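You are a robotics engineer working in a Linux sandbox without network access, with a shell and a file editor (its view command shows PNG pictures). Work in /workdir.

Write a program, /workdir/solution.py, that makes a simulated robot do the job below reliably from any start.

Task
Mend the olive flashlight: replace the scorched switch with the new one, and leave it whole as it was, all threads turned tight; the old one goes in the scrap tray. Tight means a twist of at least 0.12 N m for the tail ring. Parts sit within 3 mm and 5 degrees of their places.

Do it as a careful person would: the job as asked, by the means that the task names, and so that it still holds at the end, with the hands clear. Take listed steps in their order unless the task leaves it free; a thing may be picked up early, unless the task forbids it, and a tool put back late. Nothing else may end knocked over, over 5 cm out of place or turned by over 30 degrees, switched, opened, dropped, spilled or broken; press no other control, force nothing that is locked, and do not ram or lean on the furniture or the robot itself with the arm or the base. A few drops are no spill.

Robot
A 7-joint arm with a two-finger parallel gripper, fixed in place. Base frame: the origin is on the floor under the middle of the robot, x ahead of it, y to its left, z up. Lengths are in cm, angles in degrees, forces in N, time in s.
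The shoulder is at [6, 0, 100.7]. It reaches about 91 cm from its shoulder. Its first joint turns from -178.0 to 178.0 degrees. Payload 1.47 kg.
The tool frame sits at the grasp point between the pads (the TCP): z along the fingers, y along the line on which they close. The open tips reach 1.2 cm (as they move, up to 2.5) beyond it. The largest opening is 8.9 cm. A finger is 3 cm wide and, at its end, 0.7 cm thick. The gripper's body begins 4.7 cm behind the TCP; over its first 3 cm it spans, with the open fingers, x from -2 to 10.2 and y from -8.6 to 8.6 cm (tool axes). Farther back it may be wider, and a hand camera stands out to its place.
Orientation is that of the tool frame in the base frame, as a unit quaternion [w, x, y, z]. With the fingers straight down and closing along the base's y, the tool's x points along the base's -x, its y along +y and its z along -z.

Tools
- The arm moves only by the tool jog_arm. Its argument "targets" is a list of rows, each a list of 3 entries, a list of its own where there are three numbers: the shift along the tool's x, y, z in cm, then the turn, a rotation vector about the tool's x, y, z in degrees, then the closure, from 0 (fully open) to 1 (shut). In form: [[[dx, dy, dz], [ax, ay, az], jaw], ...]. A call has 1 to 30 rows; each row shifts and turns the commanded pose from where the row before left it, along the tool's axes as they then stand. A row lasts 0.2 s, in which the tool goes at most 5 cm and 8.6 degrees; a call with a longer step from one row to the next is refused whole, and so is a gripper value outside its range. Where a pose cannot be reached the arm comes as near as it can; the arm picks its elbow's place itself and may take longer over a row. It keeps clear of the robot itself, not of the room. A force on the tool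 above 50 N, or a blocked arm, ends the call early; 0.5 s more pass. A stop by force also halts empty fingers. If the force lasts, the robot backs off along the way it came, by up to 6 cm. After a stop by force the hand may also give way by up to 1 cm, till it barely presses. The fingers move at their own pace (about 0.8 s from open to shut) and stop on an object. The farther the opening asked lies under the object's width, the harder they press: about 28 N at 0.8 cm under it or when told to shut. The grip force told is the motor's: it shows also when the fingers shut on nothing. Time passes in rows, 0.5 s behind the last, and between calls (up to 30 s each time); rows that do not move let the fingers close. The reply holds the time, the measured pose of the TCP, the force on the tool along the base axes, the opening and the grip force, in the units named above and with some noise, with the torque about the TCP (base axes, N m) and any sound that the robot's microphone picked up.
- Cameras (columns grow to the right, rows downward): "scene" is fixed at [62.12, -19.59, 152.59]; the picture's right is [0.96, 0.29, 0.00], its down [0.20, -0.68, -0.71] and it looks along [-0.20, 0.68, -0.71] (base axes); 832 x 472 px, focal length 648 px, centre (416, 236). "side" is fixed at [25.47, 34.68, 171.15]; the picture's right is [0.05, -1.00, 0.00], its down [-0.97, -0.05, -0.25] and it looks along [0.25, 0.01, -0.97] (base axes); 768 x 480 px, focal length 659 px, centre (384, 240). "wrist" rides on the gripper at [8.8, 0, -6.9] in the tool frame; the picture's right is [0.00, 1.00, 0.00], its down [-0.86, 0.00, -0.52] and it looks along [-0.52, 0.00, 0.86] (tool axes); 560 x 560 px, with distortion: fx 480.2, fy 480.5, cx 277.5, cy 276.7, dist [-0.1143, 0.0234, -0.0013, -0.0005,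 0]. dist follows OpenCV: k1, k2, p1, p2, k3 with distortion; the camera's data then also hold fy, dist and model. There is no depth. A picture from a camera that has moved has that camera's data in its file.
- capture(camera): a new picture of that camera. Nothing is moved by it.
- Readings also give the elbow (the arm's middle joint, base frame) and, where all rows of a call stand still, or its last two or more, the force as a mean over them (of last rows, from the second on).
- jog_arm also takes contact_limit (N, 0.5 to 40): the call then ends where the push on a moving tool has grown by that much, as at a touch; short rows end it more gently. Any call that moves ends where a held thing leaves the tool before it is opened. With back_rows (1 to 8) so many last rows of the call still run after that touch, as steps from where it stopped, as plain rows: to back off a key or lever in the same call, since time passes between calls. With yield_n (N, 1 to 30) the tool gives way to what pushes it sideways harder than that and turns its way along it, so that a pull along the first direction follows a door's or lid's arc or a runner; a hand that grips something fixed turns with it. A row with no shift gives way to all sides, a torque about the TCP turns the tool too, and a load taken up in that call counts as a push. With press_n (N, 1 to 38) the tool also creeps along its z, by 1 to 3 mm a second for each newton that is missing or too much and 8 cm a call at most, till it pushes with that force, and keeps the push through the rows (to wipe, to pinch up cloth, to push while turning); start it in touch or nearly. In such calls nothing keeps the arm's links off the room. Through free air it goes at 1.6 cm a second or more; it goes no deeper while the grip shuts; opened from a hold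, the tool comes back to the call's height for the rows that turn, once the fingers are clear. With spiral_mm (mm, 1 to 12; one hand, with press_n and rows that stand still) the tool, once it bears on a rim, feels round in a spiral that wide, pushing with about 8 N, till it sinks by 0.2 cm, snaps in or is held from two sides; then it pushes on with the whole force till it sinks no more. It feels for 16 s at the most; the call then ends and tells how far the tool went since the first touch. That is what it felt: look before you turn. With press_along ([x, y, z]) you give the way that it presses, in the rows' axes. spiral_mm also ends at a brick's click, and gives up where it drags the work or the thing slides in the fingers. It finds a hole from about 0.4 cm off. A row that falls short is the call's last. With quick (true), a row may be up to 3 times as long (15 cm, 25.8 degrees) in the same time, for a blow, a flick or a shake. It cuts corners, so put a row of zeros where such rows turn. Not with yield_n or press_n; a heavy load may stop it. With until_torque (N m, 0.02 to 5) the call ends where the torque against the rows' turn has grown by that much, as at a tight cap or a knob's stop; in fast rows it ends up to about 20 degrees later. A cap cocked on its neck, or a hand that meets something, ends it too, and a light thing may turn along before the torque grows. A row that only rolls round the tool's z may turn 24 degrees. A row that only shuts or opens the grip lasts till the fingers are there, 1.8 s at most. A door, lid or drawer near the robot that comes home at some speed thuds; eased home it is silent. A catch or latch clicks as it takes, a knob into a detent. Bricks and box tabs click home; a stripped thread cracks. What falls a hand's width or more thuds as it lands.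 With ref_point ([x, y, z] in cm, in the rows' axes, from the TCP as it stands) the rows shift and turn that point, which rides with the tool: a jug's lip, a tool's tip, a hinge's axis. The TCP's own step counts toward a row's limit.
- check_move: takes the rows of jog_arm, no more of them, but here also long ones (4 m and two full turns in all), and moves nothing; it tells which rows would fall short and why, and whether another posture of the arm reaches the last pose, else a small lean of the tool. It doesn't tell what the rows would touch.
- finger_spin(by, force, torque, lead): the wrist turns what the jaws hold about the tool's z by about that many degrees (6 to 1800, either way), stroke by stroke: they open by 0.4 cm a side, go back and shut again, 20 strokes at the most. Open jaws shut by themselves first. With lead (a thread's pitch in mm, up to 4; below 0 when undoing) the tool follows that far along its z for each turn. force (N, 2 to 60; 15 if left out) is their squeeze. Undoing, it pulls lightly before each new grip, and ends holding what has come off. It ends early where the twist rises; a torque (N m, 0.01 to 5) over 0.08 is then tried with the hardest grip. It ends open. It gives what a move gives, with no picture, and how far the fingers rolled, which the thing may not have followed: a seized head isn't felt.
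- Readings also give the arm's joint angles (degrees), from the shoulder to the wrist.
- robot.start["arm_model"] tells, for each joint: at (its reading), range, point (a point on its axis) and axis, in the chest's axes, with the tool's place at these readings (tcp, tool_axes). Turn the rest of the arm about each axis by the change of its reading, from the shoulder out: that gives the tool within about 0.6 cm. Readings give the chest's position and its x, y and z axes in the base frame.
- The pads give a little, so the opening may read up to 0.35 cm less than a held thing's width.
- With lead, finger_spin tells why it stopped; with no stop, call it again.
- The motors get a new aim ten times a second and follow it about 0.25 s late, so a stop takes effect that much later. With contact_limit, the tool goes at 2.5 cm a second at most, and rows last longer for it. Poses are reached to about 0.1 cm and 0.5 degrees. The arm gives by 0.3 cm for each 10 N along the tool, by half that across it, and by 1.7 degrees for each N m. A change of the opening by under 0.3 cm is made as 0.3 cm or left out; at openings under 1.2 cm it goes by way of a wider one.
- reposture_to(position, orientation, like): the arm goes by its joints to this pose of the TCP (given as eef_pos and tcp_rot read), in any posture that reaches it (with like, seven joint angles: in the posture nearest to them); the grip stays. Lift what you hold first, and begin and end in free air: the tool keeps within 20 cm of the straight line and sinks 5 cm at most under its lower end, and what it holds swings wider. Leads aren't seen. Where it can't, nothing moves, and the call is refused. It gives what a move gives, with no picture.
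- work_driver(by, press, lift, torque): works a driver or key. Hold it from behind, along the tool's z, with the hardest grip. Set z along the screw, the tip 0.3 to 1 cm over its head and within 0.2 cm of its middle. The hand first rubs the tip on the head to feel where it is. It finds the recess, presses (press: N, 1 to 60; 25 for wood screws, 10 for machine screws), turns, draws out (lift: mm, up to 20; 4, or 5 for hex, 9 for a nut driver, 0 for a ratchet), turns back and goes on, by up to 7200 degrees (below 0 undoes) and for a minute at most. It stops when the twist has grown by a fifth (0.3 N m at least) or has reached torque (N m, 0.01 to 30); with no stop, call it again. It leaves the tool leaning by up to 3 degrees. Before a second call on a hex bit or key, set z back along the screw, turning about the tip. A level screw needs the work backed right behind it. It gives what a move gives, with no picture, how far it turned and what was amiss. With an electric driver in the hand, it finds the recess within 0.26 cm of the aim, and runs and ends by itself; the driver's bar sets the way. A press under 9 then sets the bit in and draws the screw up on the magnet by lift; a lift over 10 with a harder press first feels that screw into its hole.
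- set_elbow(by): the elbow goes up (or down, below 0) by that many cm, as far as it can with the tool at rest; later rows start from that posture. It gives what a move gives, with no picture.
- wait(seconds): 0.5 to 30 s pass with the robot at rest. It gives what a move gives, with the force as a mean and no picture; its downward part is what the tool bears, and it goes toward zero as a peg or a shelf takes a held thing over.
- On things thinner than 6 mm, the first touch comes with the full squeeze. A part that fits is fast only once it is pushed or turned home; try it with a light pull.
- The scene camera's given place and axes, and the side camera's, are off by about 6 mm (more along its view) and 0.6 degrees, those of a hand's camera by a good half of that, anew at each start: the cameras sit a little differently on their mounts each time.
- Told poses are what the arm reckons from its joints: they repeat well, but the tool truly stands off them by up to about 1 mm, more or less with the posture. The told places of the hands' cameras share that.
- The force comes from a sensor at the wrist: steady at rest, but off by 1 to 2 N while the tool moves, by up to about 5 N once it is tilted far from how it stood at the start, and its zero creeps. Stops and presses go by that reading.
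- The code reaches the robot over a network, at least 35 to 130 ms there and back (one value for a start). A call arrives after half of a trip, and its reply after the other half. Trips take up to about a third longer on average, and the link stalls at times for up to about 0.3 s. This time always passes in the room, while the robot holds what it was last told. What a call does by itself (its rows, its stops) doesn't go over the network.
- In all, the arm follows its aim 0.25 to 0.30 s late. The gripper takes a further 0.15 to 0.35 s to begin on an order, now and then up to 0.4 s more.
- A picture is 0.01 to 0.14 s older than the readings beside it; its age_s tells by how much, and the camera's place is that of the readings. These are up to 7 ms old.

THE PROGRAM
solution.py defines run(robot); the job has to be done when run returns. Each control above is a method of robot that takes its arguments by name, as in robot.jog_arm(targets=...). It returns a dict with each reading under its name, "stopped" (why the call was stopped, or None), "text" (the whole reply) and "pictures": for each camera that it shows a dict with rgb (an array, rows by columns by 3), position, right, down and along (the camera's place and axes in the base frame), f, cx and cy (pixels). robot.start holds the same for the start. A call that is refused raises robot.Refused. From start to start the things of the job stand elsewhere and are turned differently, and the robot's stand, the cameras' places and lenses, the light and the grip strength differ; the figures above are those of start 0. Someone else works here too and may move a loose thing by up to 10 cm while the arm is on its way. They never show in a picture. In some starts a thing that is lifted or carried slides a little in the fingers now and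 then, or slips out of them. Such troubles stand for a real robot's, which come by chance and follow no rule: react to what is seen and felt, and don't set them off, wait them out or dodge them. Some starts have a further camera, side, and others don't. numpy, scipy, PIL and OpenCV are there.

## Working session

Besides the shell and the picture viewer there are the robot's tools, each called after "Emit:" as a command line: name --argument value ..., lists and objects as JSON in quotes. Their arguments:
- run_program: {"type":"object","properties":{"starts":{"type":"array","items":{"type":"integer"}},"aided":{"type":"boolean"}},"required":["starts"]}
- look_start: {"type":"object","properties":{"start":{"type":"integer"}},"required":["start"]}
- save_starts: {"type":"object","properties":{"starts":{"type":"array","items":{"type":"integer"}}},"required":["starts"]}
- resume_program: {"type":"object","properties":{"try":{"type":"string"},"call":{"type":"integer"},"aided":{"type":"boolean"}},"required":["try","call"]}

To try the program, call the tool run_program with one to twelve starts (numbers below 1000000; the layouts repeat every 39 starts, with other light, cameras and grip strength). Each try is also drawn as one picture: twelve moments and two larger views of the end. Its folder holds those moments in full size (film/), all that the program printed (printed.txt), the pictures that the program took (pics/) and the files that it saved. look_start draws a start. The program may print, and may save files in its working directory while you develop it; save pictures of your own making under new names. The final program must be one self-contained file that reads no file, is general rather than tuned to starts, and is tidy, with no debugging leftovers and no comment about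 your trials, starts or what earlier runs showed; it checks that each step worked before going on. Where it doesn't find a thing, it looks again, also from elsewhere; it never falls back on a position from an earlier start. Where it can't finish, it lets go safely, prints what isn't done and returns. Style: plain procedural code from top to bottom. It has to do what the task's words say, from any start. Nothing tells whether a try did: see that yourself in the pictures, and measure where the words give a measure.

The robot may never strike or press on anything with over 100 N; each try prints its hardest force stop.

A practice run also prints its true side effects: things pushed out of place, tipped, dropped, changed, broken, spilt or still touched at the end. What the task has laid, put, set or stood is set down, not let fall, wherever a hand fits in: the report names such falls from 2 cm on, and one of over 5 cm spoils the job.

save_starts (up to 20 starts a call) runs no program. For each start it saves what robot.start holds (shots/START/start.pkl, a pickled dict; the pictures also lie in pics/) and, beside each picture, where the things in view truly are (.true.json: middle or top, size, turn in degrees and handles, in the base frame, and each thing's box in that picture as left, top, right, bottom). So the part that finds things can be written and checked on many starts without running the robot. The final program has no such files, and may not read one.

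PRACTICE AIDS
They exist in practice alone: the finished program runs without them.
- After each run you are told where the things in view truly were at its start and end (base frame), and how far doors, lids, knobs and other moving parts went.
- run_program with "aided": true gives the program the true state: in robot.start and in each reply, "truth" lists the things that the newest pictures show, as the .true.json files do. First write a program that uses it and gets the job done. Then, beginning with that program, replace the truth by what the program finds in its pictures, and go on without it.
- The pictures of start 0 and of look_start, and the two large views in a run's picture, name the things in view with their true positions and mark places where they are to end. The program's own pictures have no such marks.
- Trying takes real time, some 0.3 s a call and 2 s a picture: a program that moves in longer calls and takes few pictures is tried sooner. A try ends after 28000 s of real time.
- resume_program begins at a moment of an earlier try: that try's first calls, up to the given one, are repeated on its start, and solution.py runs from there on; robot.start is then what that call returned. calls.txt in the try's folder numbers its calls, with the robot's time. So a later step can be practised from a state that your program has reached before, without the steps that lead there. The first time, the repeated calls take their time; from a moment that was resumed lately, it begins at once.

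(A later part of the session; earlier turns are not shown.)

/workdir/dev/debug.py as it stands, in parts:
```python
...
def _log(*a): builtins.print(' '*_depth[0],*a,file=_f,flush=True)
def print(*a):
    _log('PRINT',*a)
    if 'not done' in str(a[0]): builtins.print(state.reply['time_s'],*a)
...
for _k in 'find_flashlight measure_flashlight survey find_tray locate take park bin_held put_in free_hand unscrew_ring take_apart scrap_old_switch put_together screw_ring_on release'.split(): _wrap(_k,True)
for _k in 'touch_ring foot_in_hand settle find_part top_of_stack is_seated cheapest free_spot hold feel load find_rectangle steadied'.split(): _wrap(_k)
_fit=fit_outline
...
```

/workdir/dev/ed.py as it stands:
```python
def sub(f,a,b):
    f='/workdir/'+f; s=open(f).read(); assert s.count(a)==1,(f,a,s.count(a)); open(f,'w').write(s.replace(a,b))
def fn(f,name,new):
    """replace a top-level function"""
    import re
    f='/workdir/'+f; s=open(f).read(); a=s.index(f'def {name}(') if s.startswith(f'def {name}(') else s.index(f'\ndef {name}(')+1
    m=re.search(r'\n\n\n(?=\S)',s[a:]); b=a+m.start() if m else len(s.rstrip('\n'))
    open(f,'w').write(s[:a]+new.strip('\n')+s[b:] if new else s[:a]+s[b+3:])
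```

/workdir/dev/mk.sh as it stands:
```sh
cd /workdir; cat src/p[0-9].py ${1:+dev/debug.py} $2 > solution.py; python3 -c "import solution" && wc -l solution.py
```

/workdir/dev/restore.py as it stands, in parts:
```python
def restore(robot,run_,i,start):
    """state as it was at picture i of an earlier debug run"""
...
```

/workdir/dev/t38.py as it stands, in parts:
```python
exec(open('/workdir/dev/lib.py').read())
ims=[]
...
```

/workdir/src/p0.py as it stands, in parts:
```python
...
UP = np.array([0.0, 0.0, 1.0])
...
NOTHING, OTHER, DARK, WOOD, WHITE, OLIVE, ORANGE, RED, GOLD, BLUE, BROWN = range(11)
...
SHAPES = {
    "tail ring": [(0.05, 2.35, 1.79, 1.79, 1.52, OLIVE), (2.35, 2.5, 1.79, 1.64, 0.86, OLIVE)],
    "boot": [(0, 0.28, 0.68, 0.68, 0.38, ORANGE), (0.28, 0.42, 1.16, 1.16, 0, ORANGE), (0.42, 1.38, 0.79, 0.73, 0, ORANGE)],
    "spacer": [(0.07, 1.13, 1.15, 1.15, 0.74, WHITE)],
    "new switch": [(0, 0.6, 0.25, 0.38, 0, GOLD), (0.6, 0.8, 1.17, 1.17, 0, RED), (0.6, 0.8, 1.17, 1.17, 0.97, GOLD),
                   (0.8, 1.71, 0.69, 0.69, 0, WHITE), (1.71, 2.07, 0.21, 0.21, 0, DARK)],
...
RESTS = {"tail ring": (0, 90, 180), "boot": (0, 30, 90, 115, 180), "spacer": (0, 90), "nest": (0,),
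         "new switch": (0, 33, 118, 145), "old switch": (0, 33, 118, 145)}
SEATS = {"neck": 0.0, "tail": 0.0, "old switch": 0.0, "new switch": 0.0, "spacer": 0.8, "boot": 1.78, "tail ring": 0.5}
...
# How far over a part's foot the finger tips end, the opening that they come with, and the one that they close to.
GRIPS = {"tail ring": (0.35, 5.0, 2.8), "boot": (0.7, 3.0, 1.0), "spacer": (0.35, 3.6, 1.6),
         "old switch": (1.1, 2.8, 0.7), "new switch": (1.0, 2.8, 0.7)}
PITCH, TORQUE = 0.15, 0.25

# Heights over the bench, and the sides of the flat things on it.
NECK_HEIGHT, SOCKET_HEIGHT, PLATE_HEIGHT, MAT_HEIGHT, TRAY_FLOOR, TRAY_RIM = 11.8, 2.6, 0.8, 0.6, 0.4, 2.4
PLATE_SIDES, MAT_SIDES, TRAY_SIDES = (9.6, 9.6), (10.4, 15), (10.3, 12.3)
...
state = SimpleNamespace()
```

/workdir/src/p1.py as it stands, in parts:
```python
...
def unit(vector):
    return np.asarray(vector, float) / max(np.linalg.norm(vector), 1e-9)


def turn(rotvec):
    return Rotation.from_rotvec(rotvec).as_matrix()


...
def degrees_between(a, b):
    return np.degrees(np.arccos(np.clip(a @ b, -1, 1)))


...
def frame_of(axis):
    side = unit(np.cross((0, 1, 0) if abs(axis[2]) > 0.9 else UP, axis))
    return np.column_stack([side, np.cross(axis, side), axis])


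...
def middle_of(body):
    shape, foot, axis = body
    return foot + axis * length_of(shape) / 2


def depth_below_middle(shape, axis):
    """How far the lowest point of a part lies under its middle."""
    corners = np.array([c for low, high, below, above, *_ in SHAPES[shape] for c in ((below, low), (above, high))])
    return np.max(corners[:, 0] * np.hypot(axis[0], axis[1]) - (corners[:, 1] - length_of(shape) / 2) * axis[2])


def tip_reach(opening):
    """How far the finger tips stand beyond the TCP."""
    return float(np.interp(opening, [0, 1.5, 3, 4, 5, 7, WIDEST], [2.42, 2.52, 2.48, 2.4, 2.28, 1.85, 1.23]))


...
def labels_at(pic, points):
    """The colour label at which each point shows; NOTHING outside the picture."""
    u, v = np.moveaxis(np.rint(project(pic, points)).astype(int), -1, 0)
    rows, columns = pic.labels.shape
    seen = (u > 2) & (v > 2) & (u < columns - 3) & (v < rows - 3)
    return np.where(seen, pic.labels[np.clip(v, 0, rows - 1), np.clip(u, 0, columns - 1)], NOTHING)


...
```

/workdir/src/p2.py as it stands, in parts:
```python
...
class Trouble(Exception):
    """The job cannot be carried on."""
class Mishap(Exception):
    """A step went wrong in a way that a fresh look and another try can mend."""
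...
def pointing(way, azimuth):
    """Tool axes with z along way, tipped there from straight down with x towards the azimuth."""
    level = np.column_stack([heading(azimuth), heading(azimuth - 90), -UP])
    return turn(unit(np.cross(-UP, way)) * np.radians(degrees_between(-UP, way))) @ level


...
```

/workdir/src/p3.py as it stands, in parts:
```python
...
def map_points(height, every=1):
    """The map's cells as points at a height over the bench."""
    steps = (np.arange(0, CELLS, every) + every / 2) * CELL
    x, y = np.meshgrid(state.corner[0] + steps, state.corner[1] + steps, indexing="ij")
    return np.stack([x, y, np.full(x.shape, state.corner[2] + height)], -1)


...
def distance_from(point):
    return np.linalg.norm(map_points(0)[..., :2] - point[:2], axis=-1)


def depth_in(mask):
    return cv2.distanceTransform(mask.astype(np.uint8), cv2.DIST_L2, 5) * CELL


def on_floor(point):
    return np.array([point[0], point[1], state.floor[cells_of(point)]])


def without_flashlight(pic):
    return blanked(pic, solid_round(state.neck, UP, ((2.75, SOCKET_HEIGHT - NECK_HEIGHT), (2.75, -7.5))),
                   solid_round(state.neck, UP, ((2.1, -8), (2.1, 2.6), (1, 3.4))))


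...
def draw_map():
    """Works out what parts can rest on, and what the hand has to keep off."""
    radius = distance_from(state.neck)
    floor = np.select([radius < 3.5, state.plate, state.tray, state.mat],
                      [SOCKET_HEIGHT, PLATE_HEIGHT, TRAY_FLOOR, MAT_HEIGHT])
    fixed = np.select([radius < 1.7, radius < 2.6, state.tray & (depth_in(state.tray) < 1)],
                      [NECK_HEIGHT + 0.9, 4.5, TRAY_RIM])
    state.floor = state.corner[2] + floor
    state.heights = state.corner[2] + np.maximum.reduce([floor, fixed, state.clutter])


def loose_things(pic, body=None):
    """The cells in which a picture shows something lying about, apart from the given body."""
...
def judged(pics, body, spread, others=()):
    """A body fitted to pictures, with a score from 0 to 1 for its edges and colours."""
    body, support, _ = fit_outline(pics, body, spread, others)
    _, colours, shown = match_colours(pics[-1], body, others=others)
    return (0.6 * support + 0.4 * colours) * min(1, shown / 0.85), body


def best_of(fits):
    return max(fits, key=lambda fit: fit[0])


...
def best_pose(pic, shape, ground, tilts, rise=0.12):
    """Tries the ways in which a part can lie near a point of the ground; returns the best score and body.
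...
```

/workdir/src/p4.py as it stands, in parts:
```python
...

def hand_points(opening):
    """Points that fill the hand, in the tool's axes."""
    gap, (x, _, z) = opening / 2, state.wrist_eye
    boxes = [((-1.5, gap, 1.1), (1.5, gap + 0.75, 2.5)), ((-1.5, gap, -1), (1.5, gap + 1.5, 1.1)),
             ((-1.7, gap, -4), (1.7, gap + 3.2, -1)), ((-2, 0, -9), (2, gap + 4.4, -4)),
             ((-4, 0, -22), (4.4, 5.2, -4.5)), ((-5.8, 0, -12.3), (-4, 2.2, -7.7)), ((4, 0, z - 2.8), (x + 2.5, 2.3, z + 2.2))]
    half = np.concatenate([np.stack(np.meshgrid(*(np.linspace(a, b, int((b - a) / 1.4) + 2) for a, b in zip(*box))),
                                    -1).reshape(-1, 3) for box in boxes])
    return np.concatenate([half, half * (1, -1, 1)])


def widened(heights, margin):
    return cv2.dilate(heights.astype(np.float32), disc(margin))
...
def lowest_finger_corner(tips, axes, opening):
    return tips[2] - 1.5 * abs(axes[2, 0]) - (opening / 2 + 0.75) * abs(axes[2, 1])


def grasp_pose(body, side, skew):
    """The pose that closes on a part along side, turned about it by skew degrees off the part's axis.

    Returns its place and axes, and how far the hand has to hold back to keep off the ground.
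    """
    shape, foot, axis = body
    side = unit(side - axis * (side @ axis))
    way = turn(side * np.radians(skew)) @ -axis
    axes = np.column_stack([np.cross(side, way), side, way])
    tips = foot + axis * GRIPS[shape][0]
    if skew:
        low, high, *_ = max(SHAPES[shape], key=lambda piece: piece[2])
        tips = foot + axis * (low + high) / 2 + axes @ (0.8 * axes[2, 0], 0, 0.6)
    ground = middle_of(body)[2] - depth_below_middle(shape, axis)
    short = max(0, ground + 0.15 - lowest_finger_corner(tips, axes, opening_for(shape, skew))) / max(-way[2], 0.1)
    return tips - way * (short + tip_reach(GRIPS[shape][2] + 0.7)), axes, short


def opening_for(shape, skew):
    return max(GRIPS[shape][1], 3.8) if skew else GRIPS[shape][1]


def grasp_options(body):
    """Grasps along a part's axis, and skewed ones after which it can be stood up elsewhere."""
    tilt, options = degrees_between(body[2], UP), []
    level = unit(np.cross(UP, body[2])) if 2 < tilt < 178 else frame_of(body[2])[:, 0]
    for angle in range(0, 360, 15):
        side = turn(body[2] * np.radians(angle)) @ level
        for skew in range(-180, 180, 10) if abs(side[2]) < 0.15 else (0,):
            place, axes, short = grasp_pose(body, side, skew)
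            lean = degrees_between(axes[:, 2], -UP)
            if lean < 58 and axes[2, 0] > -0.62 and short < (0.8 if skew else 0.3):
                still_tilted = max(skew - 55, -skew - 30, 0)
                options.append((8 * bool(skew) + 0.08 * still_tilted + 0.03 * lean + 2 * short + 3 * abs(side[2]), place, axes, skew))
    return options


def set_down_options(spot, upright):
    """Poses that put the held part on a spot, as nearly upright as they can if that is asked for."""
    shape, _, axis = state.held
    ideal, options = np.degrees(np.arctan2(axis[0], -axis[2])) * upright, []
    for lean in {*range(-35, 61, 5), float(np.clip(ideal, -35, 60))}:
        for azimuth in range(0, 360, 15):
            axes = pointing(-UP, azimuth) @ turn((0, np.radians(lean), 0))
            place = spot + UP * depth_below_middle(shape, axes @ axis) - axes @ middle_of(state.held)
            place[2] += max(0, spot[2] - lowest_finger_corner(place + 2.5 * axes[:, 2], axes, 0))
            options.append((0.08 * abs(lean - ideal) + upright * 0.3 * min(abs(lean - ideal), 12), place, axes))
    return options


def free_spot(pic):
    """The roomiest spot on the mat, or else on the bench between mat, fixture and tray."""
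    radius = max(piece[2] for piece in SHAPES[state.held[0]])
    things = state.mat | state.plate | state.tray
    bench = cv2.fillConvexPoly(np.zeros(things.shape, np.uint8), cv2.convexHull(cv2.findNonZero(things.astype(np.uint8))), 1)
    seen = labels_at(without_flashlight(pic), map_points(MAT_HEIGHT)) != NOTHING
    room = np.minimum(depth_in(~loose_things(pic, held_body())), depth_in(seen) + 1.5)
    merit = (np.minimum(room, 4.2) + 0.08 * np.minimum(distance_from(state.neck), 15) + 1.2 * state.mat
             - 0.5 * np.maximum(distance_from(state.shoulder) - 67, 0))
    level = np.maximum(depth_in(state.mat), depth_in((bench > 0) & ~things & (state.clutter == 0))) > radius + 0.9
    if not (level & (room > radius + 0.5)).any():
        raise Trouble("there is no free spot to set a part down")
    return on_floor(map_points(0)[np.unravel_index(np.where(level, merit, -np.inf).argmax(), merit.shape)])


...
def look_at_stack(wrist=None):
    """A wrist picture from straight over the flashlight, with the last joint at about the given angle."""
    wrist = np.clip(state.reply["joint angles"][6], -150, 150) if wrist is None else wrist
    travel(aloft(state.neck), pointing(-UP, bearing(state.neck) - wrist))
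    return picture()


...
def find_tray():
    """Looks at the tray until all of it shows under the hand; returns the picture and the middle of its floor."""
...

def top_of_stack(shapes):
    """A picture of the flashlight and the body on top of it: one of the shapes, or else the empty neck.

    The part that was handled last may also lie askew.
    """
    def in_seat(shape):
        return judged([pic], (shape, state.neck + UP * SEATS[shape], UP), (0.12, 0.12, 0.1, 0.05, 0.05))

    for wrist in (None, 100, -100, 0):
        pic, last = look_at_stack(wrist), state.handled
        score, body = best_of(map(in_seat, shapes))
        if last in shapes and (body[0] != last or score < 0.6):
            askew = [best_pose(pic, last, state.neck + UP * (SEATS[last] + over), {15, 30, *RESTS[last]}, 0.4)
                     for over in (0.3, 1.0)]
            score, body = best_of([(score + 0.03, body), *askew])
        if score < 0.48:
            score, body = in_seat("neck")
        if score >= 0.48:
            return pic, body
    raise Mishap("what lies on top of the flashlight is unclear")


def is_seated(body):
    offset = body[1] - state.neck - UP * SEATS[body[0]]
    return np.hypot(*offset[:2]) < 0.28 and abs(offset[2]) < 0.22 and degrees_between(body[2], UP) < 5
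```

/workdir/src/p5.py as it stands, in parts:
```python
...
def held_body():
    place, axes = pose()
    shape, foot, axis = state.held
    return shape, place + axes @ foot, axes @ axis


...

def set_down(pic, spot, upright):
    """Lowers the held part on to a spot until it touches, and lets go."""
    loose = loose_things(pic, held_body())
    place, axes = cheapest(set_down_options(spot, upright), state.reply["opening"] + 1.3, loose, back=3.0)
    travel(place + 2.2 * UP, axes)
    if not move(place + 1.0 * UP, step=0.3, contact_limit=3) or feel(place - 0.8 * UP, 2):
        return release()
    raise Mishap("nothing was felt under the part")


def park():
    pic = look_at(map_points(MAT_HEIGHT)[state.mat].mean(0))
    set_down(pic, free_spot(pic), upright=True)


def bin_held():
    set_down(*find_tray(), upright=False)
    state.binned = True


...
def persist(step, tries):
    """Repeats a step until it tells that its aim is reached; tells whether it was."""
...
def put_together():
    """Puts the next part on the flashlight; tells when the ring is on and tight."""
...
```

```bash
cd /workdir && cat > /tmp/e.py <<'EOF'
import sys; sys.path.insert(0,'/workdir/dev')
from ed import *
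sub('src/p0.py','"boot": (0.7, 3.0, 1.0)','"boot": (0.7, 3.0, 0.85)')
fn('src/p4.py','hand_points','''
def hand_points(opening):
    """Points that fill the hand, in the tool's axes."""
    gap, (x, _, z) = opening / 2, state.wrist_eye
    boxes = [((-1.5, gap, 1.1), (1.5, gap + 0.75, 2.5)), ((-1.5, gap, -1), (1.5, gap + 1.5, 1.1)),
             ((-1.7, gap, -4), (1.7, gap + 3.2, -1)), ((-2, 0, -9), (2, 5.6 + 0.68 * gap, -4)),
             ((-4, 0, -22), (4.4, 5.2, -4.5)), ((-5.8, 0, -12.3), (-4, 2.2, -7.7)),
             ((4, 0, z - 2.8), (x + 2.5, 2.3, z + 2.2))]
    grids = [np.meshgrid(*(np.linspace(a, b, int((b - a) / 1.4) + 2) for a, b in zip(*box))) for box in boxes]
    half = np.concatenate([np.stack(grid, -1).reshape(-1, 3) for grid in grids])
    return np.concatenate([half, half * (1, -1, 1)])
''')
fn('src/p4.py','grasp_pose','''
def grasp_pose(body, side, skew):
    """The pose that closes on a part along side, turned about it by skew degrees off the part's axis.

    A skewed grasp has the part near that corner of the fingers which is lowest when it is stood up again.
    Returns the place and axes, and how far the hand has to hold back to keep off the ground.
    """
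    shape, foot, axis = body
    side = unit(side - axis * (side @ axis))
    way = turn(side * np.radians(skew)) @ -axis
    axes = np.column_stack([np.cross(side, way), side, way])
    tips, ground = foot + axis * GRIPS[shape][0], middle_of(body)[2] - depth_below_middle(shape, axis)
    if skew:
        low, high, *_ = max(SHAPES[shape], key=lambda piece: piece[2])
        pinch = foot + axis * (low + high) / 2
        if axis[2] > 0.95:
            pinch, ground = tips + axis * 0.5, tips[2] - 0.3
        tips = pinch + axes @ (0.8 * np.sign(skew), 0, 0.5)
    short = max(0, ground + 0.15 - lowest_finger_corner(tips, axes, opening_for(shape, skew))) / max(-way[2], 0.1)
    return tips - way * (short + tip_reach(GRIPS[shape][2] + 0.7)), axes, short
''')
fn('src/p4.py','opening_for','''
def opening_for(shape, skew):
    """The opening with which the fingers come to a part; it narrows after tries that failed."""
    return max(GRIPS[shape][1], 3.8 * bool(skew)) - 0.3 * min(len(state.tried), 3)
''')
fn('src/p4.py','grasp_options','''
def grasp_options(body):
    """Grasps along a part's axis, and skewed ones after which it can be stood up elsewhere."""
    tilt, options = degrees_between(body[2], UP), []
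    level = unit(np.cross(UP, body[2])) if 2 < tilt < 178 else frame_of(body[2])[:, 0]
    for angle in range(0, 360, 15):
        side = turn(body[2] * np.radians(angle)) @ level
        for skew in range(-180, 180, 5) if abs(side[2]) < 0.15 else (0,):
            place, axes, short = grasp_pose(body, side, skew)
            lean = degrees_between(axes[:, 2], -UP)
            if lean < 58 and axes[2, 0] > -0.62 and short < 0.3:
                still_tilted = abs(skew - np.clip(skew, *LEANS))
                cost = 8 * bool(skew) + 0.1 * still_tilted + 0.03 * lean + 2 * short + 3 * abs(side[2])
                options.append((cost, place, axes, skew))
    return options
''')
fn('src/p4.py','set_down_options','''
def set_down_options(spots, upright):
    """Poses that put the held part on one of some (cost, spot), as nearly upright as they can if that is asked for."""
    shape, _, axis = state.held
    best, options = np.clip(np.degrees(np.arctan2(axis[0], -axis[2])), *LEANS) * upright, []
    for lean in np.unique(np.clip(best + np.arange(-30, 31, 6), *LEANS)):
        awry = abs(lean - best)
        for azimuth in range(0, 360, 15):
            axes = pointing(-UP, azimuth) @ turn((0, np.radians(lean), 0))
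            offset = UP * depth_below_middle(shape, axes @ axis) - axes @ middle_of(state.held)
            fall = max(0, -lowest_finger_corner(offset + 2.5 * axes[:, 2], axes, 0))
            cost = 0.08 * awry + upright * (0.15 * awry + 0.15 * min(awry, 12)) + 3 * fall
            options += [(cost + extra, spot + offset + fall * UP, axes) for extra, spot in spots]
    return options
''')
fn('src/p4.py','free_spot','''
def free_spots(pic):
    """The roomiest spots on the mat, or else on the bench between mat, fixture and tray, each with a cost."""
    radius = max(piece[2] for piece in SHAPES[state.held[0]])
    things = (state.mat | state.plate | state.tray).astype(np.uint8)
    bench = cv2.fillConvexPoly(0 * things, cv2.convexHull(cv2.findNonZero(things)), 1) > things
    seen = labels_at(without_flashlight(pic), map_points(MAT_HEIGHT)) != NOTHING
    room = np.minimum(depth_in(~loose_things(pic, held_body())), depth_in(seen) + 1.5)
    level = np.maximum(depth_in(state.mat), depth_in(bench & (state.clutter == 0))) > radius + 0.9
    merit = (np.minimum(room, 4.2) + 0.08 * np.minimum(distance_from(state.neck), 15) + 1.2 * state.mat
             - 0.5 * np.maximum(distance_from(state.shoulder) - 67, 0))
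    free, spots = level & (room > radius + 0.5), []
    while free.any() and len(spots) < 4:
        cell = np.unravel_index(np.where(free, merit, -np.inf).argmax(), merit.shape)
        spots.append((-3 * merit[cell], on_floor(map_points(0)[cell])))
        free &= distance_from(spots[-1][1]) > 4
    if not spots:
        raise Trouble("there is no free spot to set a part down")
    return spots
''')
sub('src/p0.py','PITCH, TORQUE = 0.15, 0.25','PITCH, TORQUE = 0.15, 0.25\n\n# How far the hand can lean about its closing line near the bench, with the camera down and with it up.\nLEANS = (-35, 60)')
fn('src/p4.py','top_of_stack','''
def top_of_stack(shapes):
    """A picture of the flashlight and the body on top of it: one of the shapes, or else the empty neck.

    The part that was handled last may lie askew; where nothing fits, so may any other.
    """
    for look, wrist in enumerate((None, 100, -100, 0)):
        pic = look_at_stack(wrist)
        score, body = best_of(in_seat(pic, shape) for shape in shapes)
        suspects = [shape for shape in shapes if shape == state.handled or look > 1]
        if body[0] != state.handled or score < 0.6:
            askew = [best_pose(pic, shape, state.neck + UP * (SEATS[shape] + over), {15, 30, *RESTS[shape]}, 0.4)
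                     for shape in suspects for over in (0.3, 1.0)]
            score, body = best_of([(score + 0.03, body), *askew])
        if score < 0.48:
            score, body = in_seat(pic, "neck")
        if score >= 0.48:
            return pic, body
    raise Mishap("what lies on top of the flashlight is unclear")
''')
sub('src/p4.py','def top_of_stack(shapes):','''def in_seat(pic, shape):
    return judged([pic], (shape, state.neck + UP * SEATS[shape], UP), (0.12, 0.12, 0.1, 0.05, 0.05))


def top_of_stack(shapes):''')
sub('src/p5.py','''def set_down(pic, spot, upright):
    """Lowers the held part on to a spot until it touches, and lets go."""''','''def set_down(pic, spots, upright):
    """Lowers the held part on to the best of some spots until it touches, and lets go."""''')
sub('src/p5.py','set_down_options(spot, upright)','set_down_options(spots, upright)')
sub('src/p5.py','set_down(pic, free_spot(pic), upright=True)','set_down(pic, free_spots(pic), upright=True)')
sub('src/p5.py','    set_down(*find_tray(), upright=False)','    pic, middle = find_tray()\n    set_down(pic, [(0, middle)], upright=False)')
sub('src/p3.py','fixed = np.select([radius < 1.7,','fixed = np.select([radius < 2,')
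sub('dev/debug.py','cheapest free_spot hold','cheapest free_spots hold')
EOF
python3 /tmp/e.py && sh dev/mk.sh d && cat dev/e9.py | head -40; grep -n "" runs/023_start120/log.txt | sed -n 184,212p | cut -c1-220
```

```text
1342 solution.py
def experiment(robot):
    import time
    restore(robot,'020_start87',35,9)
    for k in range(6):
        far=state.neck+np.array([(-8,8,8.5),(9,-10,8.5),(-8,8,8.5),(0,0,8.5),(-8,8,8.5),(9,-10,8.5)][k])
        travel(far,pointing(-UP,bearing(far)+[60,-60,100,130,60,-60][k]))
        travel(aloft(state.neck),pointing(-UP,bearing(state.neck)+[60,-60,20,0,60,-60][k]))
        row=[np.array(state.reply['eef_pos'])-aloft(state.neck)]
        if k>=4: time.sleep(0.4)
        shots=[state.robot.capture(camera='wrist') for _ in range(3)]; note(state.robot.wait(seconds=1)); shots.append(state.robot.capture(camera='wrist'))
        for r in shots:
            p=blanked(remounted(read_picture(r['pictures']['wrist'],state.casts['wrist']),state.mount),*finger_solids(*pose(),state.reply['opening']))
            b=max((fit_outline([p],('spacer',state.neck+UP*0.8+d,UP),(0.15,0.15,0.02,0.01,0.01)) for d in [0*UP]+[0.15*heading(a) for a in range(0,360,90)]),key=lambda x:x[1])
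            builtins.print(k,row[0],(p.eye-aloft(state.neck)),'fit',(b[0][1]-state.neck)[:2],round(b[1],2),r['pictures']['wrist'].get('age_s'))
184:  > locate new switch t 348.9 call 241
185:   cheapest list 3.71 = ([45.6  55.41 96.34],z[ 0.  0. -1.]y[-0.87 -0.5   0.  ])
186:   pic37 wrist [45.58 55.45 96.35] op 3.77 |switch [45.5, 56.8, 77.6] 119 |h boot [50.0, 51.6, 77.4] 0 |l ring [43.2, 51.6, 77.9] 0
187:   find_part pic37 new switch = (0.59,(new switch,[44.79 55.93 78.06],[ 0.52  0.71 -0.47]))
188:   cheapest list 3.71 = ([45.33 56.67 96.34],z[ 0.  0. -1.]y[ 0. -1.  0.])
189:   pic38 wrist [45.33 56.64 96.32] op 3.77 |switch [45.5, 56.8, 77.6] 119 |l ring [43.2, 51.6, 77.9] 0
190:   find_part pic38 new switch = (0.58,(new switch,[44.78 55.92 78.07],[ 0.54  0.69 -0.48]))
191:  TRUE new switch ([45.5, 56.8, 77.6], 119)
192:  > take pic38 (new switch,[44.78 55.92 78.07],[ 0.54  0.69 -0.48]) t 360.5 call 247
193:   steadied pic38 (new switch,[44.78 55.92 78.07],[ 0.54  0.69 -0.48]) False = (new switch,[44.78 55.92 78.07],[ 0.54  0.69 -0.48])
194:   cheapest list 3.80 arr = ([45.14 56.38 79.64],z[ 0.01  0.02 -1.  ]y[ 0.79 -0.62  0.  ],120)
195:   pic39 wrist [45.09 56.23 83.63] op 3.77 |switch [45.5, 56.8, 77.6] 119 |l ring [43.2, 51.6, 77.9] 0
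196:   judged take (0.49,(new switch,[44.81 55.96 78.07],[ 0.56  0.68 -0.47]))
197:   steadied pic39 (new switch,[44.81 55.96 78.07],[ 0.56  0.68 -0.47]) False = (new switch,[44.81 55.96 78.07],[ 0.56  0.68 -0.47])
198:   settle [45.11 56.37 82.25] z[ 0.02  0.02 -1.  ]y[ 0.78 -0.63  0.01] = True at [45.08 56.39 82.13] [0.0, 0.1, -0.6]
199:   settle [45.17 56.42 79.65] z[ 0.02  0.02 -1.  ]y[ 0.78 -0.63  0.01] = True at [45.19 56.39 79.62] [0.2, -0.2, -0.2]
200:   hold (new switch,[44.81 55.96 78.07],[ 0.56  0.68 -0.47]) = None held (new switch,[-0.69 -0.    1.54],[ 0.86 -0.    0.51])
201:  > park t 380.4 call 261
202:   cheapest list 0.70 = ([47.73 53.94 96.34],z[ 0.  0. -1.]y[ 0.64 -0.77  0.  ])
203:   pic40 wrist [47.75 53.92 96.34] op 2.35 |switch [48.0, 54.2, 94.3] 120 |h boot [50.0, 51.6, 77.4] 0 |l ring [43.2, 51.6, 77.9] 0
204:   free_spot pic40 = [45.6  56.32 76.64]
205:   cheapest list 3.65 arr = ([45.19 54.77 79.47],z[ 0.18  0.68 -0.71]y[ 0.97 -0.26  0.  ])
206:   feel [45.19 54.77 78.67] 2 = True at [45.16 54.8  79.44] [0.5, -0.1, 0.5]
207:   > release t 393.9 call 269
208: > put_together t 396.6 call 271
209:  pic41 wrist [54.82 41.93 96.33] op 3.64
210:  judged in_seat (0.62,(neck,[54.77 41.96 87.83],[ 0.03 -0.02  1.  ]))
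211:  top_of_stack (new switch,spacer,boot,tail ring) = (pic41,(neck,[54.77 41.96 87.83],[ 0.03 -0.02  1.  ]))
212:  > locate new switch t 401.6 call 275
```

```bash
cd /workdir && for s in 112 119 123 122; do echo == $s; grep -n "CHAOS\|> locate\|TRUE\|PRINT\|> put_tog\|> take_apart" runs/023_start$s/log.txt | cut -c1-120 | head -44; done; sed -n 238,243p runs/023_start120/calls.txt | cut -c1-150
```

```text
== 112
32: > take_apart t 53.1 call 44
72: > take_apart t 175.6 call 114
93: > take_apart t 213.9 call 142
114: > take_apart t 246.2 call 168
124: > put_together t 255.1 call 175
128:  > locate new switch t 259.8 call 178
132:  TRUE new switch ([54.4, 43.7, 77.7], 0)
151: > put_together t 296.8 call 205
156:  > locate spacer t 299.6 call 209
160:  TRUE spacer ([57.0, 49.0, 77.3], 0)
172:   CHAOS spacer at [54.14 47.38 96.42] neck [61.9  35.04 87.94]
174: PRINT the spacer slipped from the fingers
176: > put_together t 329.9 call 229
181:  > locate spacer t 332.1 call 232
185:  TRUE spacer ([54.3, 47.6, 77.3], 0)
204: > put_together t 371.7 call 261
209:  > locate boot t 373.8 call 264
213:  TRUE boot ([55.5, 38.7, 76.8], 0)
228:   CHAOS boot at [53.06 45.19 96.46] neck [61.9  35.04 87.94]
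230: PRINT the boot slipped from the fingers
232: > put_together t 405.6 call 288
237:  > locate boot t 408.8 call 291
241:  TRUE boot ([55.6, 47.1, 77.4], 180)
258: > put_together t 446.5 call 316
263:  > locate boot t 451.7 call 320
267:  TRUE boot ([55.8, 45.9, 77.4], 180)
284: > put_together t 490.2 call 346
289:  > locate boot t 495.9 call 350
293:  TRUE boot ([54.2, 44.4, 77.4], 180)
310: > put_together t 535.7 call 375
315:  > locate boot t 540.7 call 379
319:  TRUE boot ([57.2, 45.7, 77.4], 180)
336: > put_together t 583.5 call 406
341:  > locate boot t 588.3 call 410
345:  TRUE boot ([56.9, 45.7, 77.4], 180)
362: > put_together t 632.4 call 437
367:  > locate boot t 637.1 call 441
371:  TRUE boot ([57.1, 46.0, 77.4], 180)
377: PRINT the boot is not where it was seen
379: > put_together t 659.4 call 453
384:  > locate boot t 662.0 call 456
388:  TRUE boot ([57.1, 46.0, 77.4], 180)
405: > put_together t 701.1 call 483
410:  > locate boot t 706.8 call 487
== 119
32: > take_apart t 54.6 call 44
51:    CHAOS tail ring at [44.03 43.1  96.4 ] neck [51.34 31.51 87.93]
53: PRINT the tail ring slipped from the fingers
55: > take_apart t 144.4 call 88
75: > take_apart t 178.4 call 113
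96: > take_apart t 212.2 call 140
117: > take_apart t 247.7 call 168
127: > put_together t 256.9 call 175
131:  > locate new switch t 261.1 call 178
135:  TRUE new switch ([57.5, 27.4, 77.1], 33)
154: > put_together t 300.9 call 205
159:  > locate spacer t 303.7 call 209
163:  TRUE spacer ([39.9, 39.1, 77.3], 0)
182: > put_together t 341.4 call 236
187:  > locate boot t 344.3 call 240
191:  TRUE boot ([38.5, 44.1, 77.4], 0)
202:   CHAOS boot at [50.48 32.34 96.43] neck [51.34 31.5  87.93]
204: PRINT the boot slipped from the fingers
206: > put_together t 377.2 call 262
211:  > locate boot t 379.2 call 265
218:  TRUE boot ([60.0, 53.6, 76.8], 0)
221: PRINT the hand finds no room or reach
223: > put_together t 395.8 call 273
228:  > locate boot t 398.7 call 276
232:  TRUE boot ([60.0, 53.6, 76.8], 0)
235: PRINT the hand finds no room or reach
237: > put_together t 408.5 call 281
242:  > locate boot t 411.3 call 284
246:  TRUE boot ([60.0, 53.6, 76.8], 0)
249: PRINT the hand finds no room or reach
251: > put_together t 420.6 call 288
256:  > locate boot t 423.6 call 291
260:  TRUE boot ([60.0, 53.6, 76.8], 0)
263: PRINT the hand finds no room or reach
265: > put_together t 432.8 call 295
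270:  > locate boot t 436.4 call 298
274:  TRUE boot ([60.0, 53.6, 76.8], 0)
277: PRINT the hand finds no room or reach
279: > put_together t 446.5 call 302
284:  > locate boot t 449.4 call 305
288:  TRUE boot ([60.0, 53.6, 76.8], 0)
291: PRINT the hand finds no room or reach
293: > put_together t 458.7 call 309
298:  > locate boot t 462.3 call 312
== 123
32: > take_apart t 59.1 call 44
48:    CHAOS tail ring at [54.73 41.99 96.  ] neck [54.8  42.01 87.89]
50: PRINT the tail ring slipped from the fingers
52: > take_apart t 146.4 call 86
59: PRINT what lies on top of the flashlight is unclear
61: > take_apart t 173.3 call 100
67: PRINT what lies on top of the flashlight is unclear
69: > take_apart t 195.9 call 113
75: PRINT what lies on top of the flashlight is unclear
77: > take_apart t 218.0 call 126
83: PRINT what lies on top of the flashlight is unclear
85: > take_apart t 239.3 call 138
91: PRINT what lies on top of the flashlight is unclear
93: > take_apart t 260.8 call 150
100: PRINT what lies on top of the flashlight is unclear
102: > take_apart t 282.9 call 163
108: PRINT what lies on top of the flashlight is unclear
110: > take_apart t 304.2 call 175
116: PRINT what lies on top of the flashlight is unclear
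118: > take_apart t 326.4 call 188
124: PRINT what lies on top of the flashlight is unclear
126: > take_apart t 348.8 call 201
132: PRINT what lies on top of the flashlight is unclear
134: > take_apart t 371.1 call 214
140: PRINT what lies on top of the flashlight is unclear
142: > take_apart t 393.2 call 227
148: PRINT what lies on top of the flashlight is unclear
150: > take_apart t 414.1 call 239
156: PRINT what lies on top of the flashlight is unclear
158: PRINT not done: the old switch is not out, the new one is not in, and the flashlight may be open
== 122
32: > take_apart t 53.9 call 44
70:   CHAOS boot at [42.24 57.27 96.39] neck [51.29 45.66 87.89]
72: PRINT the boot slipped from the fingers
74: > take_apart t 180.5 call 114
92:   CHAOS spacer at [40.85 52.94 96.4 ] neck [51.29 45.66 87.89]
94: PRINT the spacer slipped from the fingers
96: > take_apart t 208.4 call 138
117: > take_apart t 241.2 call 164
127: > put_together t 249.2 call 171
131:  > locate new switch t 253.1 call 174
135:  TRUE new switch ([46.0, 39.7, 77.1], 0)
143: PRINT something is in the fingers' way at the new switch
145: > put_together t 273.1 call 188
149:  > locate new switch t 275.6 call 191
153:  TRUE new switch ([46.0, 39.7, 77.1], 0)
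172: > put_together t 317.7 call 220
177:  > locate spacer t 320.6 call 224
181:  TRUE spacer ([40.4, 54.5, 77.3], 0)
212: > put_together t 379.9 call 268
217:  > locate boot t 381.8 call 271
221:  TRUE boot ([42.3, 57.5, 77.4], 0)
240: > put_together t 418.8 call 298
245:  > locate tail ring t 419.8 call 300
249:  TRUE tail ring ([35.9, 56.8, 77.9], 0)
280: PRINT the flashlight is whole, with the new switch
281: PRINT the old switch is in the scrap tray
238 347.8 s reposture_to
239 348.9 s wait
240 348.9 s capture
241 352.3 s reposture_to
242 353.3 s wait
243 353.4 s capture
```

```bash
cd /workdir && for s in 112 119 120 123; do echo == $s; grep -n "pic[0-9]* wrist\|call" runs/023_start$s/log.txt | awk -v s=$s '{ if ((s==112 && /call 2(88|91)/) || (s==119 && /call 26[25]/) || (s==120 && /call 24[1]/) || (s==123 && /call 86/)) {print prev; print}; if (/wrist/) prev=$0 }' | cut -c1-100; done; sed -n '287,291p' runs/023_start112/calls.txt;  sed -n '261,265p' runs/023_start119/calls.txt; sed -n '84,88p' runs/023_start123/calls.txt; head -3 runs/023_start123/calls.txt
cat > dev/e10.py <<'EOF'
def experiment(robot):
    import os
    run_,i,lay,step=open('/workdir/dev/e10.txt').read().split()
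    restore(robot,run_,int(i),int(lay))
    state.handled='boot' if step=='put' else 'tail ring'
    if step=='put': builtins.print(persist(put_together,10))
    else:
        builtins.print(persist(take_apart,10))
EOF
```

```text
== 112
225:   pic41 wrist [52.45 46.63 96.47] op 1.44 |h boot [52.6, 46.9, 94.3] 19 |l ring [50.2, 47.5, 77
232: > put_together t 405.6 call 288
233:  pic42 wrist [61.91 35.08 96.48] op 3.64 |switch [61.9, 35.0, 88.9] 0 |spacer [61.9, 35.0, 89.3
237:  > locate boot t 408.8 call 291
== 119
195:   pic37 wrist [38.53 44.23 83.99] op 3.01 |h boot [38.5, 44.1, 77.4] 0
206: > put_together t 377.2 call 262
207:  pic38 wrist [51.33 31.51 96.47] op 3.6 |switch [51.2, 31.5, 88.9] 0 |spacer [51.2, 31.5, 89.3]
211:  > locate boot t 379.2 call 265
== 120
181:  pic36 wrist [54.74 42.01 96.33] op 3.77
184:  > locate new switch t 348.9 call 241
== 123
34:   pic14 wrist [54.82 42.02 96.38] op 4.99 |h boot [54.8, 42.1, 90.4] 0 |l ring [54.8, 42.1, 89.1
52: > take_apart t 146.4 call 86
287 403.1 s jog_arm
288 405.6 s wait
289 407.7 s reposture_to
290 408.8 s wait
291 408.9 s capture
261 374.6 s jog_arm
262 377.2 s wait
263 378.1 s reposture_to
264 379.2 s wait
265 379.3 s capture
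84 142.5 s jog_arm
85 143.8 s jog_arm
86 146.4 s wait
87 148.2 s reposture_to
88 149.3 s wait
1 1.1 s wait
2 1.3 s capture
3 2.5 s wait
```

```bash
cd /workdir && cat > dev/e10.py <<'EOF'
CASES={405.6:('023_start112',42,112%39,'boot'),377.2:('023_start119',38,119%39,'boot'),348.9:('023_start120',37,120%39,'new switch'),146.4:('023_start123',14,123%39,'tail ring')}
def experiment(robot):
    run_,i,lay,h=CASES[min(CASES,key=lambda t:abs(t-robot.start['time_s']))]
    restore(robot,run_,i,lay); state.handled=h
    if h=='tail ring': builtins.print(persist(take_apart,8))
    else:
        def step():
            put_together()
            return is_seated(in_seat(look_at_stack(),h)[1]) and in_seat(look_at_stack(),h)[0]>0.55
        builtins.print(persist(step,6))
_locate=locate
def locate(shape):
    n={'boot':'switch boot','spacer':'switch spacer','old switch':'scorched switch'}.get(shape,shape)
    try: return _locate(shape)
    finally:
        t=[p['T'][n] for p in _pics if n in p['T']][-1:]
        _log('TRUE',shape,*[(x['centre'],x['tilt']) for x in t])
EOF
sh dev/mk.sh d "dev/restore.py dev/e10.py"
```

```text
1385 solution.py
```

Emit:
resume_program --try "023_start120" --call 240 --aided true

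```text
start 120: the program ran to its end; ended at 663 s after 206 calls; force stops 0; side effects: none; picture: runs/024_start120/film.png
truly, at the start (base frame, cm): new switch middle [53.5, 62.0, 77.1], turned -29.0 degrees; switch boot middle [54.8, 42.1, 90.4], turned -45.0 degrees; tail ring middle [54.8, 42.1, 89.1], turned -45.0 degrees; scrap top [65.2, 35.4, 76.5], turned -42.0 degrees; olive flashlight middle [54.8, 42.1, 82.8], turned -45.0 degrees
truly, at the end (base frame, cm): new switch middle [45.7, 54.6, 77.7], turned 85.0 degrees; switch spacer middle [46.7, 47.8, 77.3], turned -89.0 degrees; switch boot middle [50.0, 51.6, 77.4], turned -29.0 degrees; tail ring middle [43.1, 51.5, 77.9], turned 76.0 degrees; scorched switch middle [65.1, 35.5, 77.5], turned -60.0 degrees; scrap top [65.2, 35.4, 76.5], turned -42.0 degrees; repair board middle [47.8, 54.3, 76.8], turned -40.0 degrees; olive flashlight middle [54.8, 42.1, 82.8], turned -44.0 degrees; soldering iron cord middle [63.2, 63.2, 76.7]; solder spool middle [48.6, 77.4, 78.2], turned -15.0 degrees; soldering iron middle [61.8, 78.8, 80.7], turned 45.0 degrees; scrap tray middle [65.2, 35.4, 77.3], turned -42.0 degrees; nail brush middle [38.5, 83.1, 77.8], turned -40.0 degrees; soldering iron stand middle [61.5, 78.5, 78.8], turned -45.0 degrees; solder station heat dial middle [73.6, 64.9, 79.5], turned to -120.0 degrees (shut -120.0, open 120.0); alcohol bottle cap middle [78.5, 45.3, 89.4], turned -35.0 degrees
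truly, parts that move: solder station heat dial turns from -120 (shut) to 120 (open) degrees: -120 at the start, -120 to -120 on the way, -120 at the end; solder station power switch turns from -12 (shut) to 12 (open) degrees: -12 at the start, -12 to -12 on the way, -12 at the end; fume fan rotor turns from 0 (shut) to 360 (open) degrees: 0 at the start, 0 to 0 on the way, 0 at the end; top drawer unit drawer slides from 0 (shut) to 455 (open) mm: 0 at the start, 0 to 0 on the way, 0 at the end
False
```

Emit:
resume_program --try "023_start112" --call 288 --aided true

```text
start 112: the program ran to its end; ended at 596 s after 139 calls; force stops 0; side effects: none; picture: runs/025_start112/film.png
truly, at the start (base frame, cm): new switch middle [54.4, 43.7, 77.7], turned 41.0 degrees; switch boot middle [61.9, 35.0, 90.4], turned -45.0 degrees; tail ring middle [61.9, 35.0, 89.1], turned -45.0 degrees; scrap top [73.7, 22.8, 76.5], turned -21.0 degrees; olive flashlight middle [61.9, 35.0, 82.8], turned -45.0 degrees
truly, at the end (base frame, cm): new switch middle [61.9, 35.0, 88.9], turned 30.0 degrees; switch spacer middle [61.9, 35.0, 89.3], turned -145.0 degrees; switch boot middle [61.9, 35.1, 90.4], turned 129.0 degrees; tail ring middle [50.2, 47.5, 77.9], turned 52.0 degrees; scorched switch middle [74.0, 23.2, 77.5], turned -57.0 degrees; scrap top [73.7, 22.8, 76.5], turned -21.0 degrees; olive flashlight middle [61.9, 35.0, 82.8], turned -44.0 degrees; alcohol bottle cap middle [85.5, 38.2, 89.4], turned -35.0 degrees; repair board middle [55.1, 49.5, 76.8], turned -41.0 degrees; scrap tray middle [73.7, 22.8, 77.3], turned -21.0 degrees; alcohol bottle middle [85.5, 38.2, 83.0], turned -35.0 degrees; soldering iron cord middle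 [70.2, 56.2, 76.7]; lab beaker middle [86.2, 48.8, 80.8], turned -45.0 degrees; solder station heat dial middle [80.6, 57.9, 79.5], turned to -120.0 degrees (shut -120.0, open 120.0); solder station power switch middle [83.5, 56.2, 79.4], turned to -12.0 degrees (shut -12.0, open 12.0); fume fan rotor middle [96.6, 37.8, 86.2], turned to 0.0 degrees (shut 0.0, open 360.0)
truly, parts that move: solder station heat dial turns from -120 (shut) to 120 (open) degrees: -120 at the start, -120 to -120 on the way, -120 at the end; solder station power switch turns from -12 (shut) to 12 (open) degrees: -12 at the start, -12 to -12 on the way, -12 at the end; fume fan rotor turns from 0 (shut) to 360 (open) degrees: 0 at the start, 0 to 0 on the way, 0 at the end; top drawer unit drawer slides from 0 (shut) to 455 (open) mm: 0 at the start, 0 to 0 on the way, 0 at the end
True
```

Emit:
resume_program --try "023_start119" --call 262 --aided true

```text
start 119: the program ran to its end; ended at 471 s after 75 calls; force stops 0; side effects: none; picture: runs/026_start119/film.png
truly, at the start (base frame, cm): new switch middle [57.5, 27.4, 77.1], turned -18.0 degrees; switch boot middle [51.3, 31.5, 90.4], turned -45.0 degrees; tail ring middle [51.3, 31.5, 89.1], turned -45.0 degrees; scrap top [62.4, 20.8, 76.5], turned -44.0 degrees; olive flashlight middle [51.3, 31.5, 82.8], turned -45.0 degrees
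truly, at the end (base frame, cm): new switch middle [51.2, 31.5, 88.9], turned 6.0 degrees; switch spacer middle [51.2, 31.6, 89.3], turned -104.0 degrees; switch boot middle [51.3, 31.6, 90.4], turned -21.0 degrees; tail ring middle [47.0, 43.7, 77.9], turned 84.0 degrees; scorched switch middle [62.8, 21.5, 77.5], turned -62.0 degrees; scrap top [62.4, 20.8, 76.5], turned -44.0 degrees; olive flashlight middle [51.3, 31.5, 82.8], turned -44.0 degrees; repair board middle [44.2, 43.2, 76.8], turned -77.0 degrees; alcohol bottle cap middle [74.9, 34.7, 89.4], turned -35.0 degrees; scrap tray middle [62.4, 20.8, 77.3], turned -44.0 degrees; alcohol bottle middle [74.9, 34.7, 83.0], turned -35.0 degrees; soldering iron cord middle [59.6, 52.6, 76.7]; lab beaker middle [75.6, 45.3, 80.8], turned -45.0 degrees; fume fan switch middle [80.1, 33.8, 77.8], turned to -12.0 degrees (shut -12.0, open 12.0); fume fan rotor middle [86.0, 34.3, 86.2], turned to 0.0 degrees (shut 0.0, open 360.0); fume fan middle [86.3, 34.0, 84.5], turned -135.0 degrees
truly, parts that move: fume fan rotor turns from 0 (shut) to 360 (open) degrees: 0 at the start, 0 to 0 on the way, 0 at the end; solder station power switch turns from -12 (shut) to 12 (open) degrees: -12 at the start, -12 to -12 on the way, -12 at the end; fume fan switch turns from -12 (shut) to 12 (open) degrees: -12 at the start, -12 to -12 on the way, -12 at the end; top drawer unit drawer slides from 0 (shut) to 455 (open) mm: 0 at the start, 0 to 0 on the way, 0 at the end; solder station heat dial turns from -120 (shut) to 120 (open) degrees: -120 at the start, -120 to -120 on the way, -120 at the end
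True
```

Emit:
resume_program --try "023_start123" --call 86 --aided true

```text
start 123: the program ran to its end; ended at 364 s after 132 calls; force stops 0; side effects: none; picture: runs/027_start123/film.png
truly, at the start (base frame, cm): new switch middle [37.3, 57.5, 77.1], turned -99.0 degrees; switch boot middle [54.8, 42.1, 90.4], turned -45.0 degrees; tail ring middle [54.8, 42.1, 89.1], turned -45.0 degrees; scrap top [67.2, 31.9, 76.5], turned -41.0 degrees; repair board middle [45.0, 51.7, 76.8], turned -47.0 degrees; olive flashlight middle [54.8, 42.1, 82.8], turned -45.0 degrees
truly, at the end (base frame, cm): new switch middle [37.3, 57.5, 77.1], turned -99.0 degrees; switch spacer middle [38.9, 50.2, 77.3], turned -87.0 degrees; switch boot middle [48.4, 37.6, 77.2], turned -13.0 degrees; tail ring middle [48.5, 37.5, 77.9], turned 121.0 degrees; scorched switch middle [55.1, 42.0, 89.1], turned -3.0 degrees; scrap top [67.2, 31.9, 76.5], turned -41.0 degrees; olive flashlight middle [54.8, 42.1, 82.8], turned -45.0 degrees; repair board middle [45.0, 51.7, 76.8], turned -47.0 degrees; scrap tray middle [67.2, 31.9, 77.3], turned -41.0 degrees; alcohol bottle cap middle [78.5, 45.3, 89.4], turned -35.0 degrees; alcohol bottle middle [78.5, 45.3, 83.0], turned -35.0 degrees; soldering iron cord middle [63.2, 63.2, 76.7]; lab beaker middle [79.2, 55.9, 80.8], turned -45.0 degrees; solder station heat dial middle [73.6, 64.9, 79.5], turned to -120.0 degrees (shut -120.0, open 120.0); fume fan switch middle [83.6, 44.4, 77.8], turned to -12.0 degrees (shut -12.0, open 12.0); solder station power switch middle [76.5, 63.2, 79.4], turned to -12.0 degrees (shut -12.0, open 12.0)
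truly, parts that move: solder station heat dial turns from -120 (shut) to 120 (open) degrees: -120 at the start, -120 to -120 on the way, -120 at the end; solder station power switch turns from -12 (shut) to 12 (open) degrees: -12 at the start, -12 to -12 on the way, -12 at the end; fume fan rotor turns from 0 (shut) to 360 (open) degrees: 0 at the start, 0 to 0 on the way, 0 at the end; fume fan switch turns from -12 (shut) to 12 (open) degrees: -12 at the start, -12 to -12 on the way, -12 at the end
False
```

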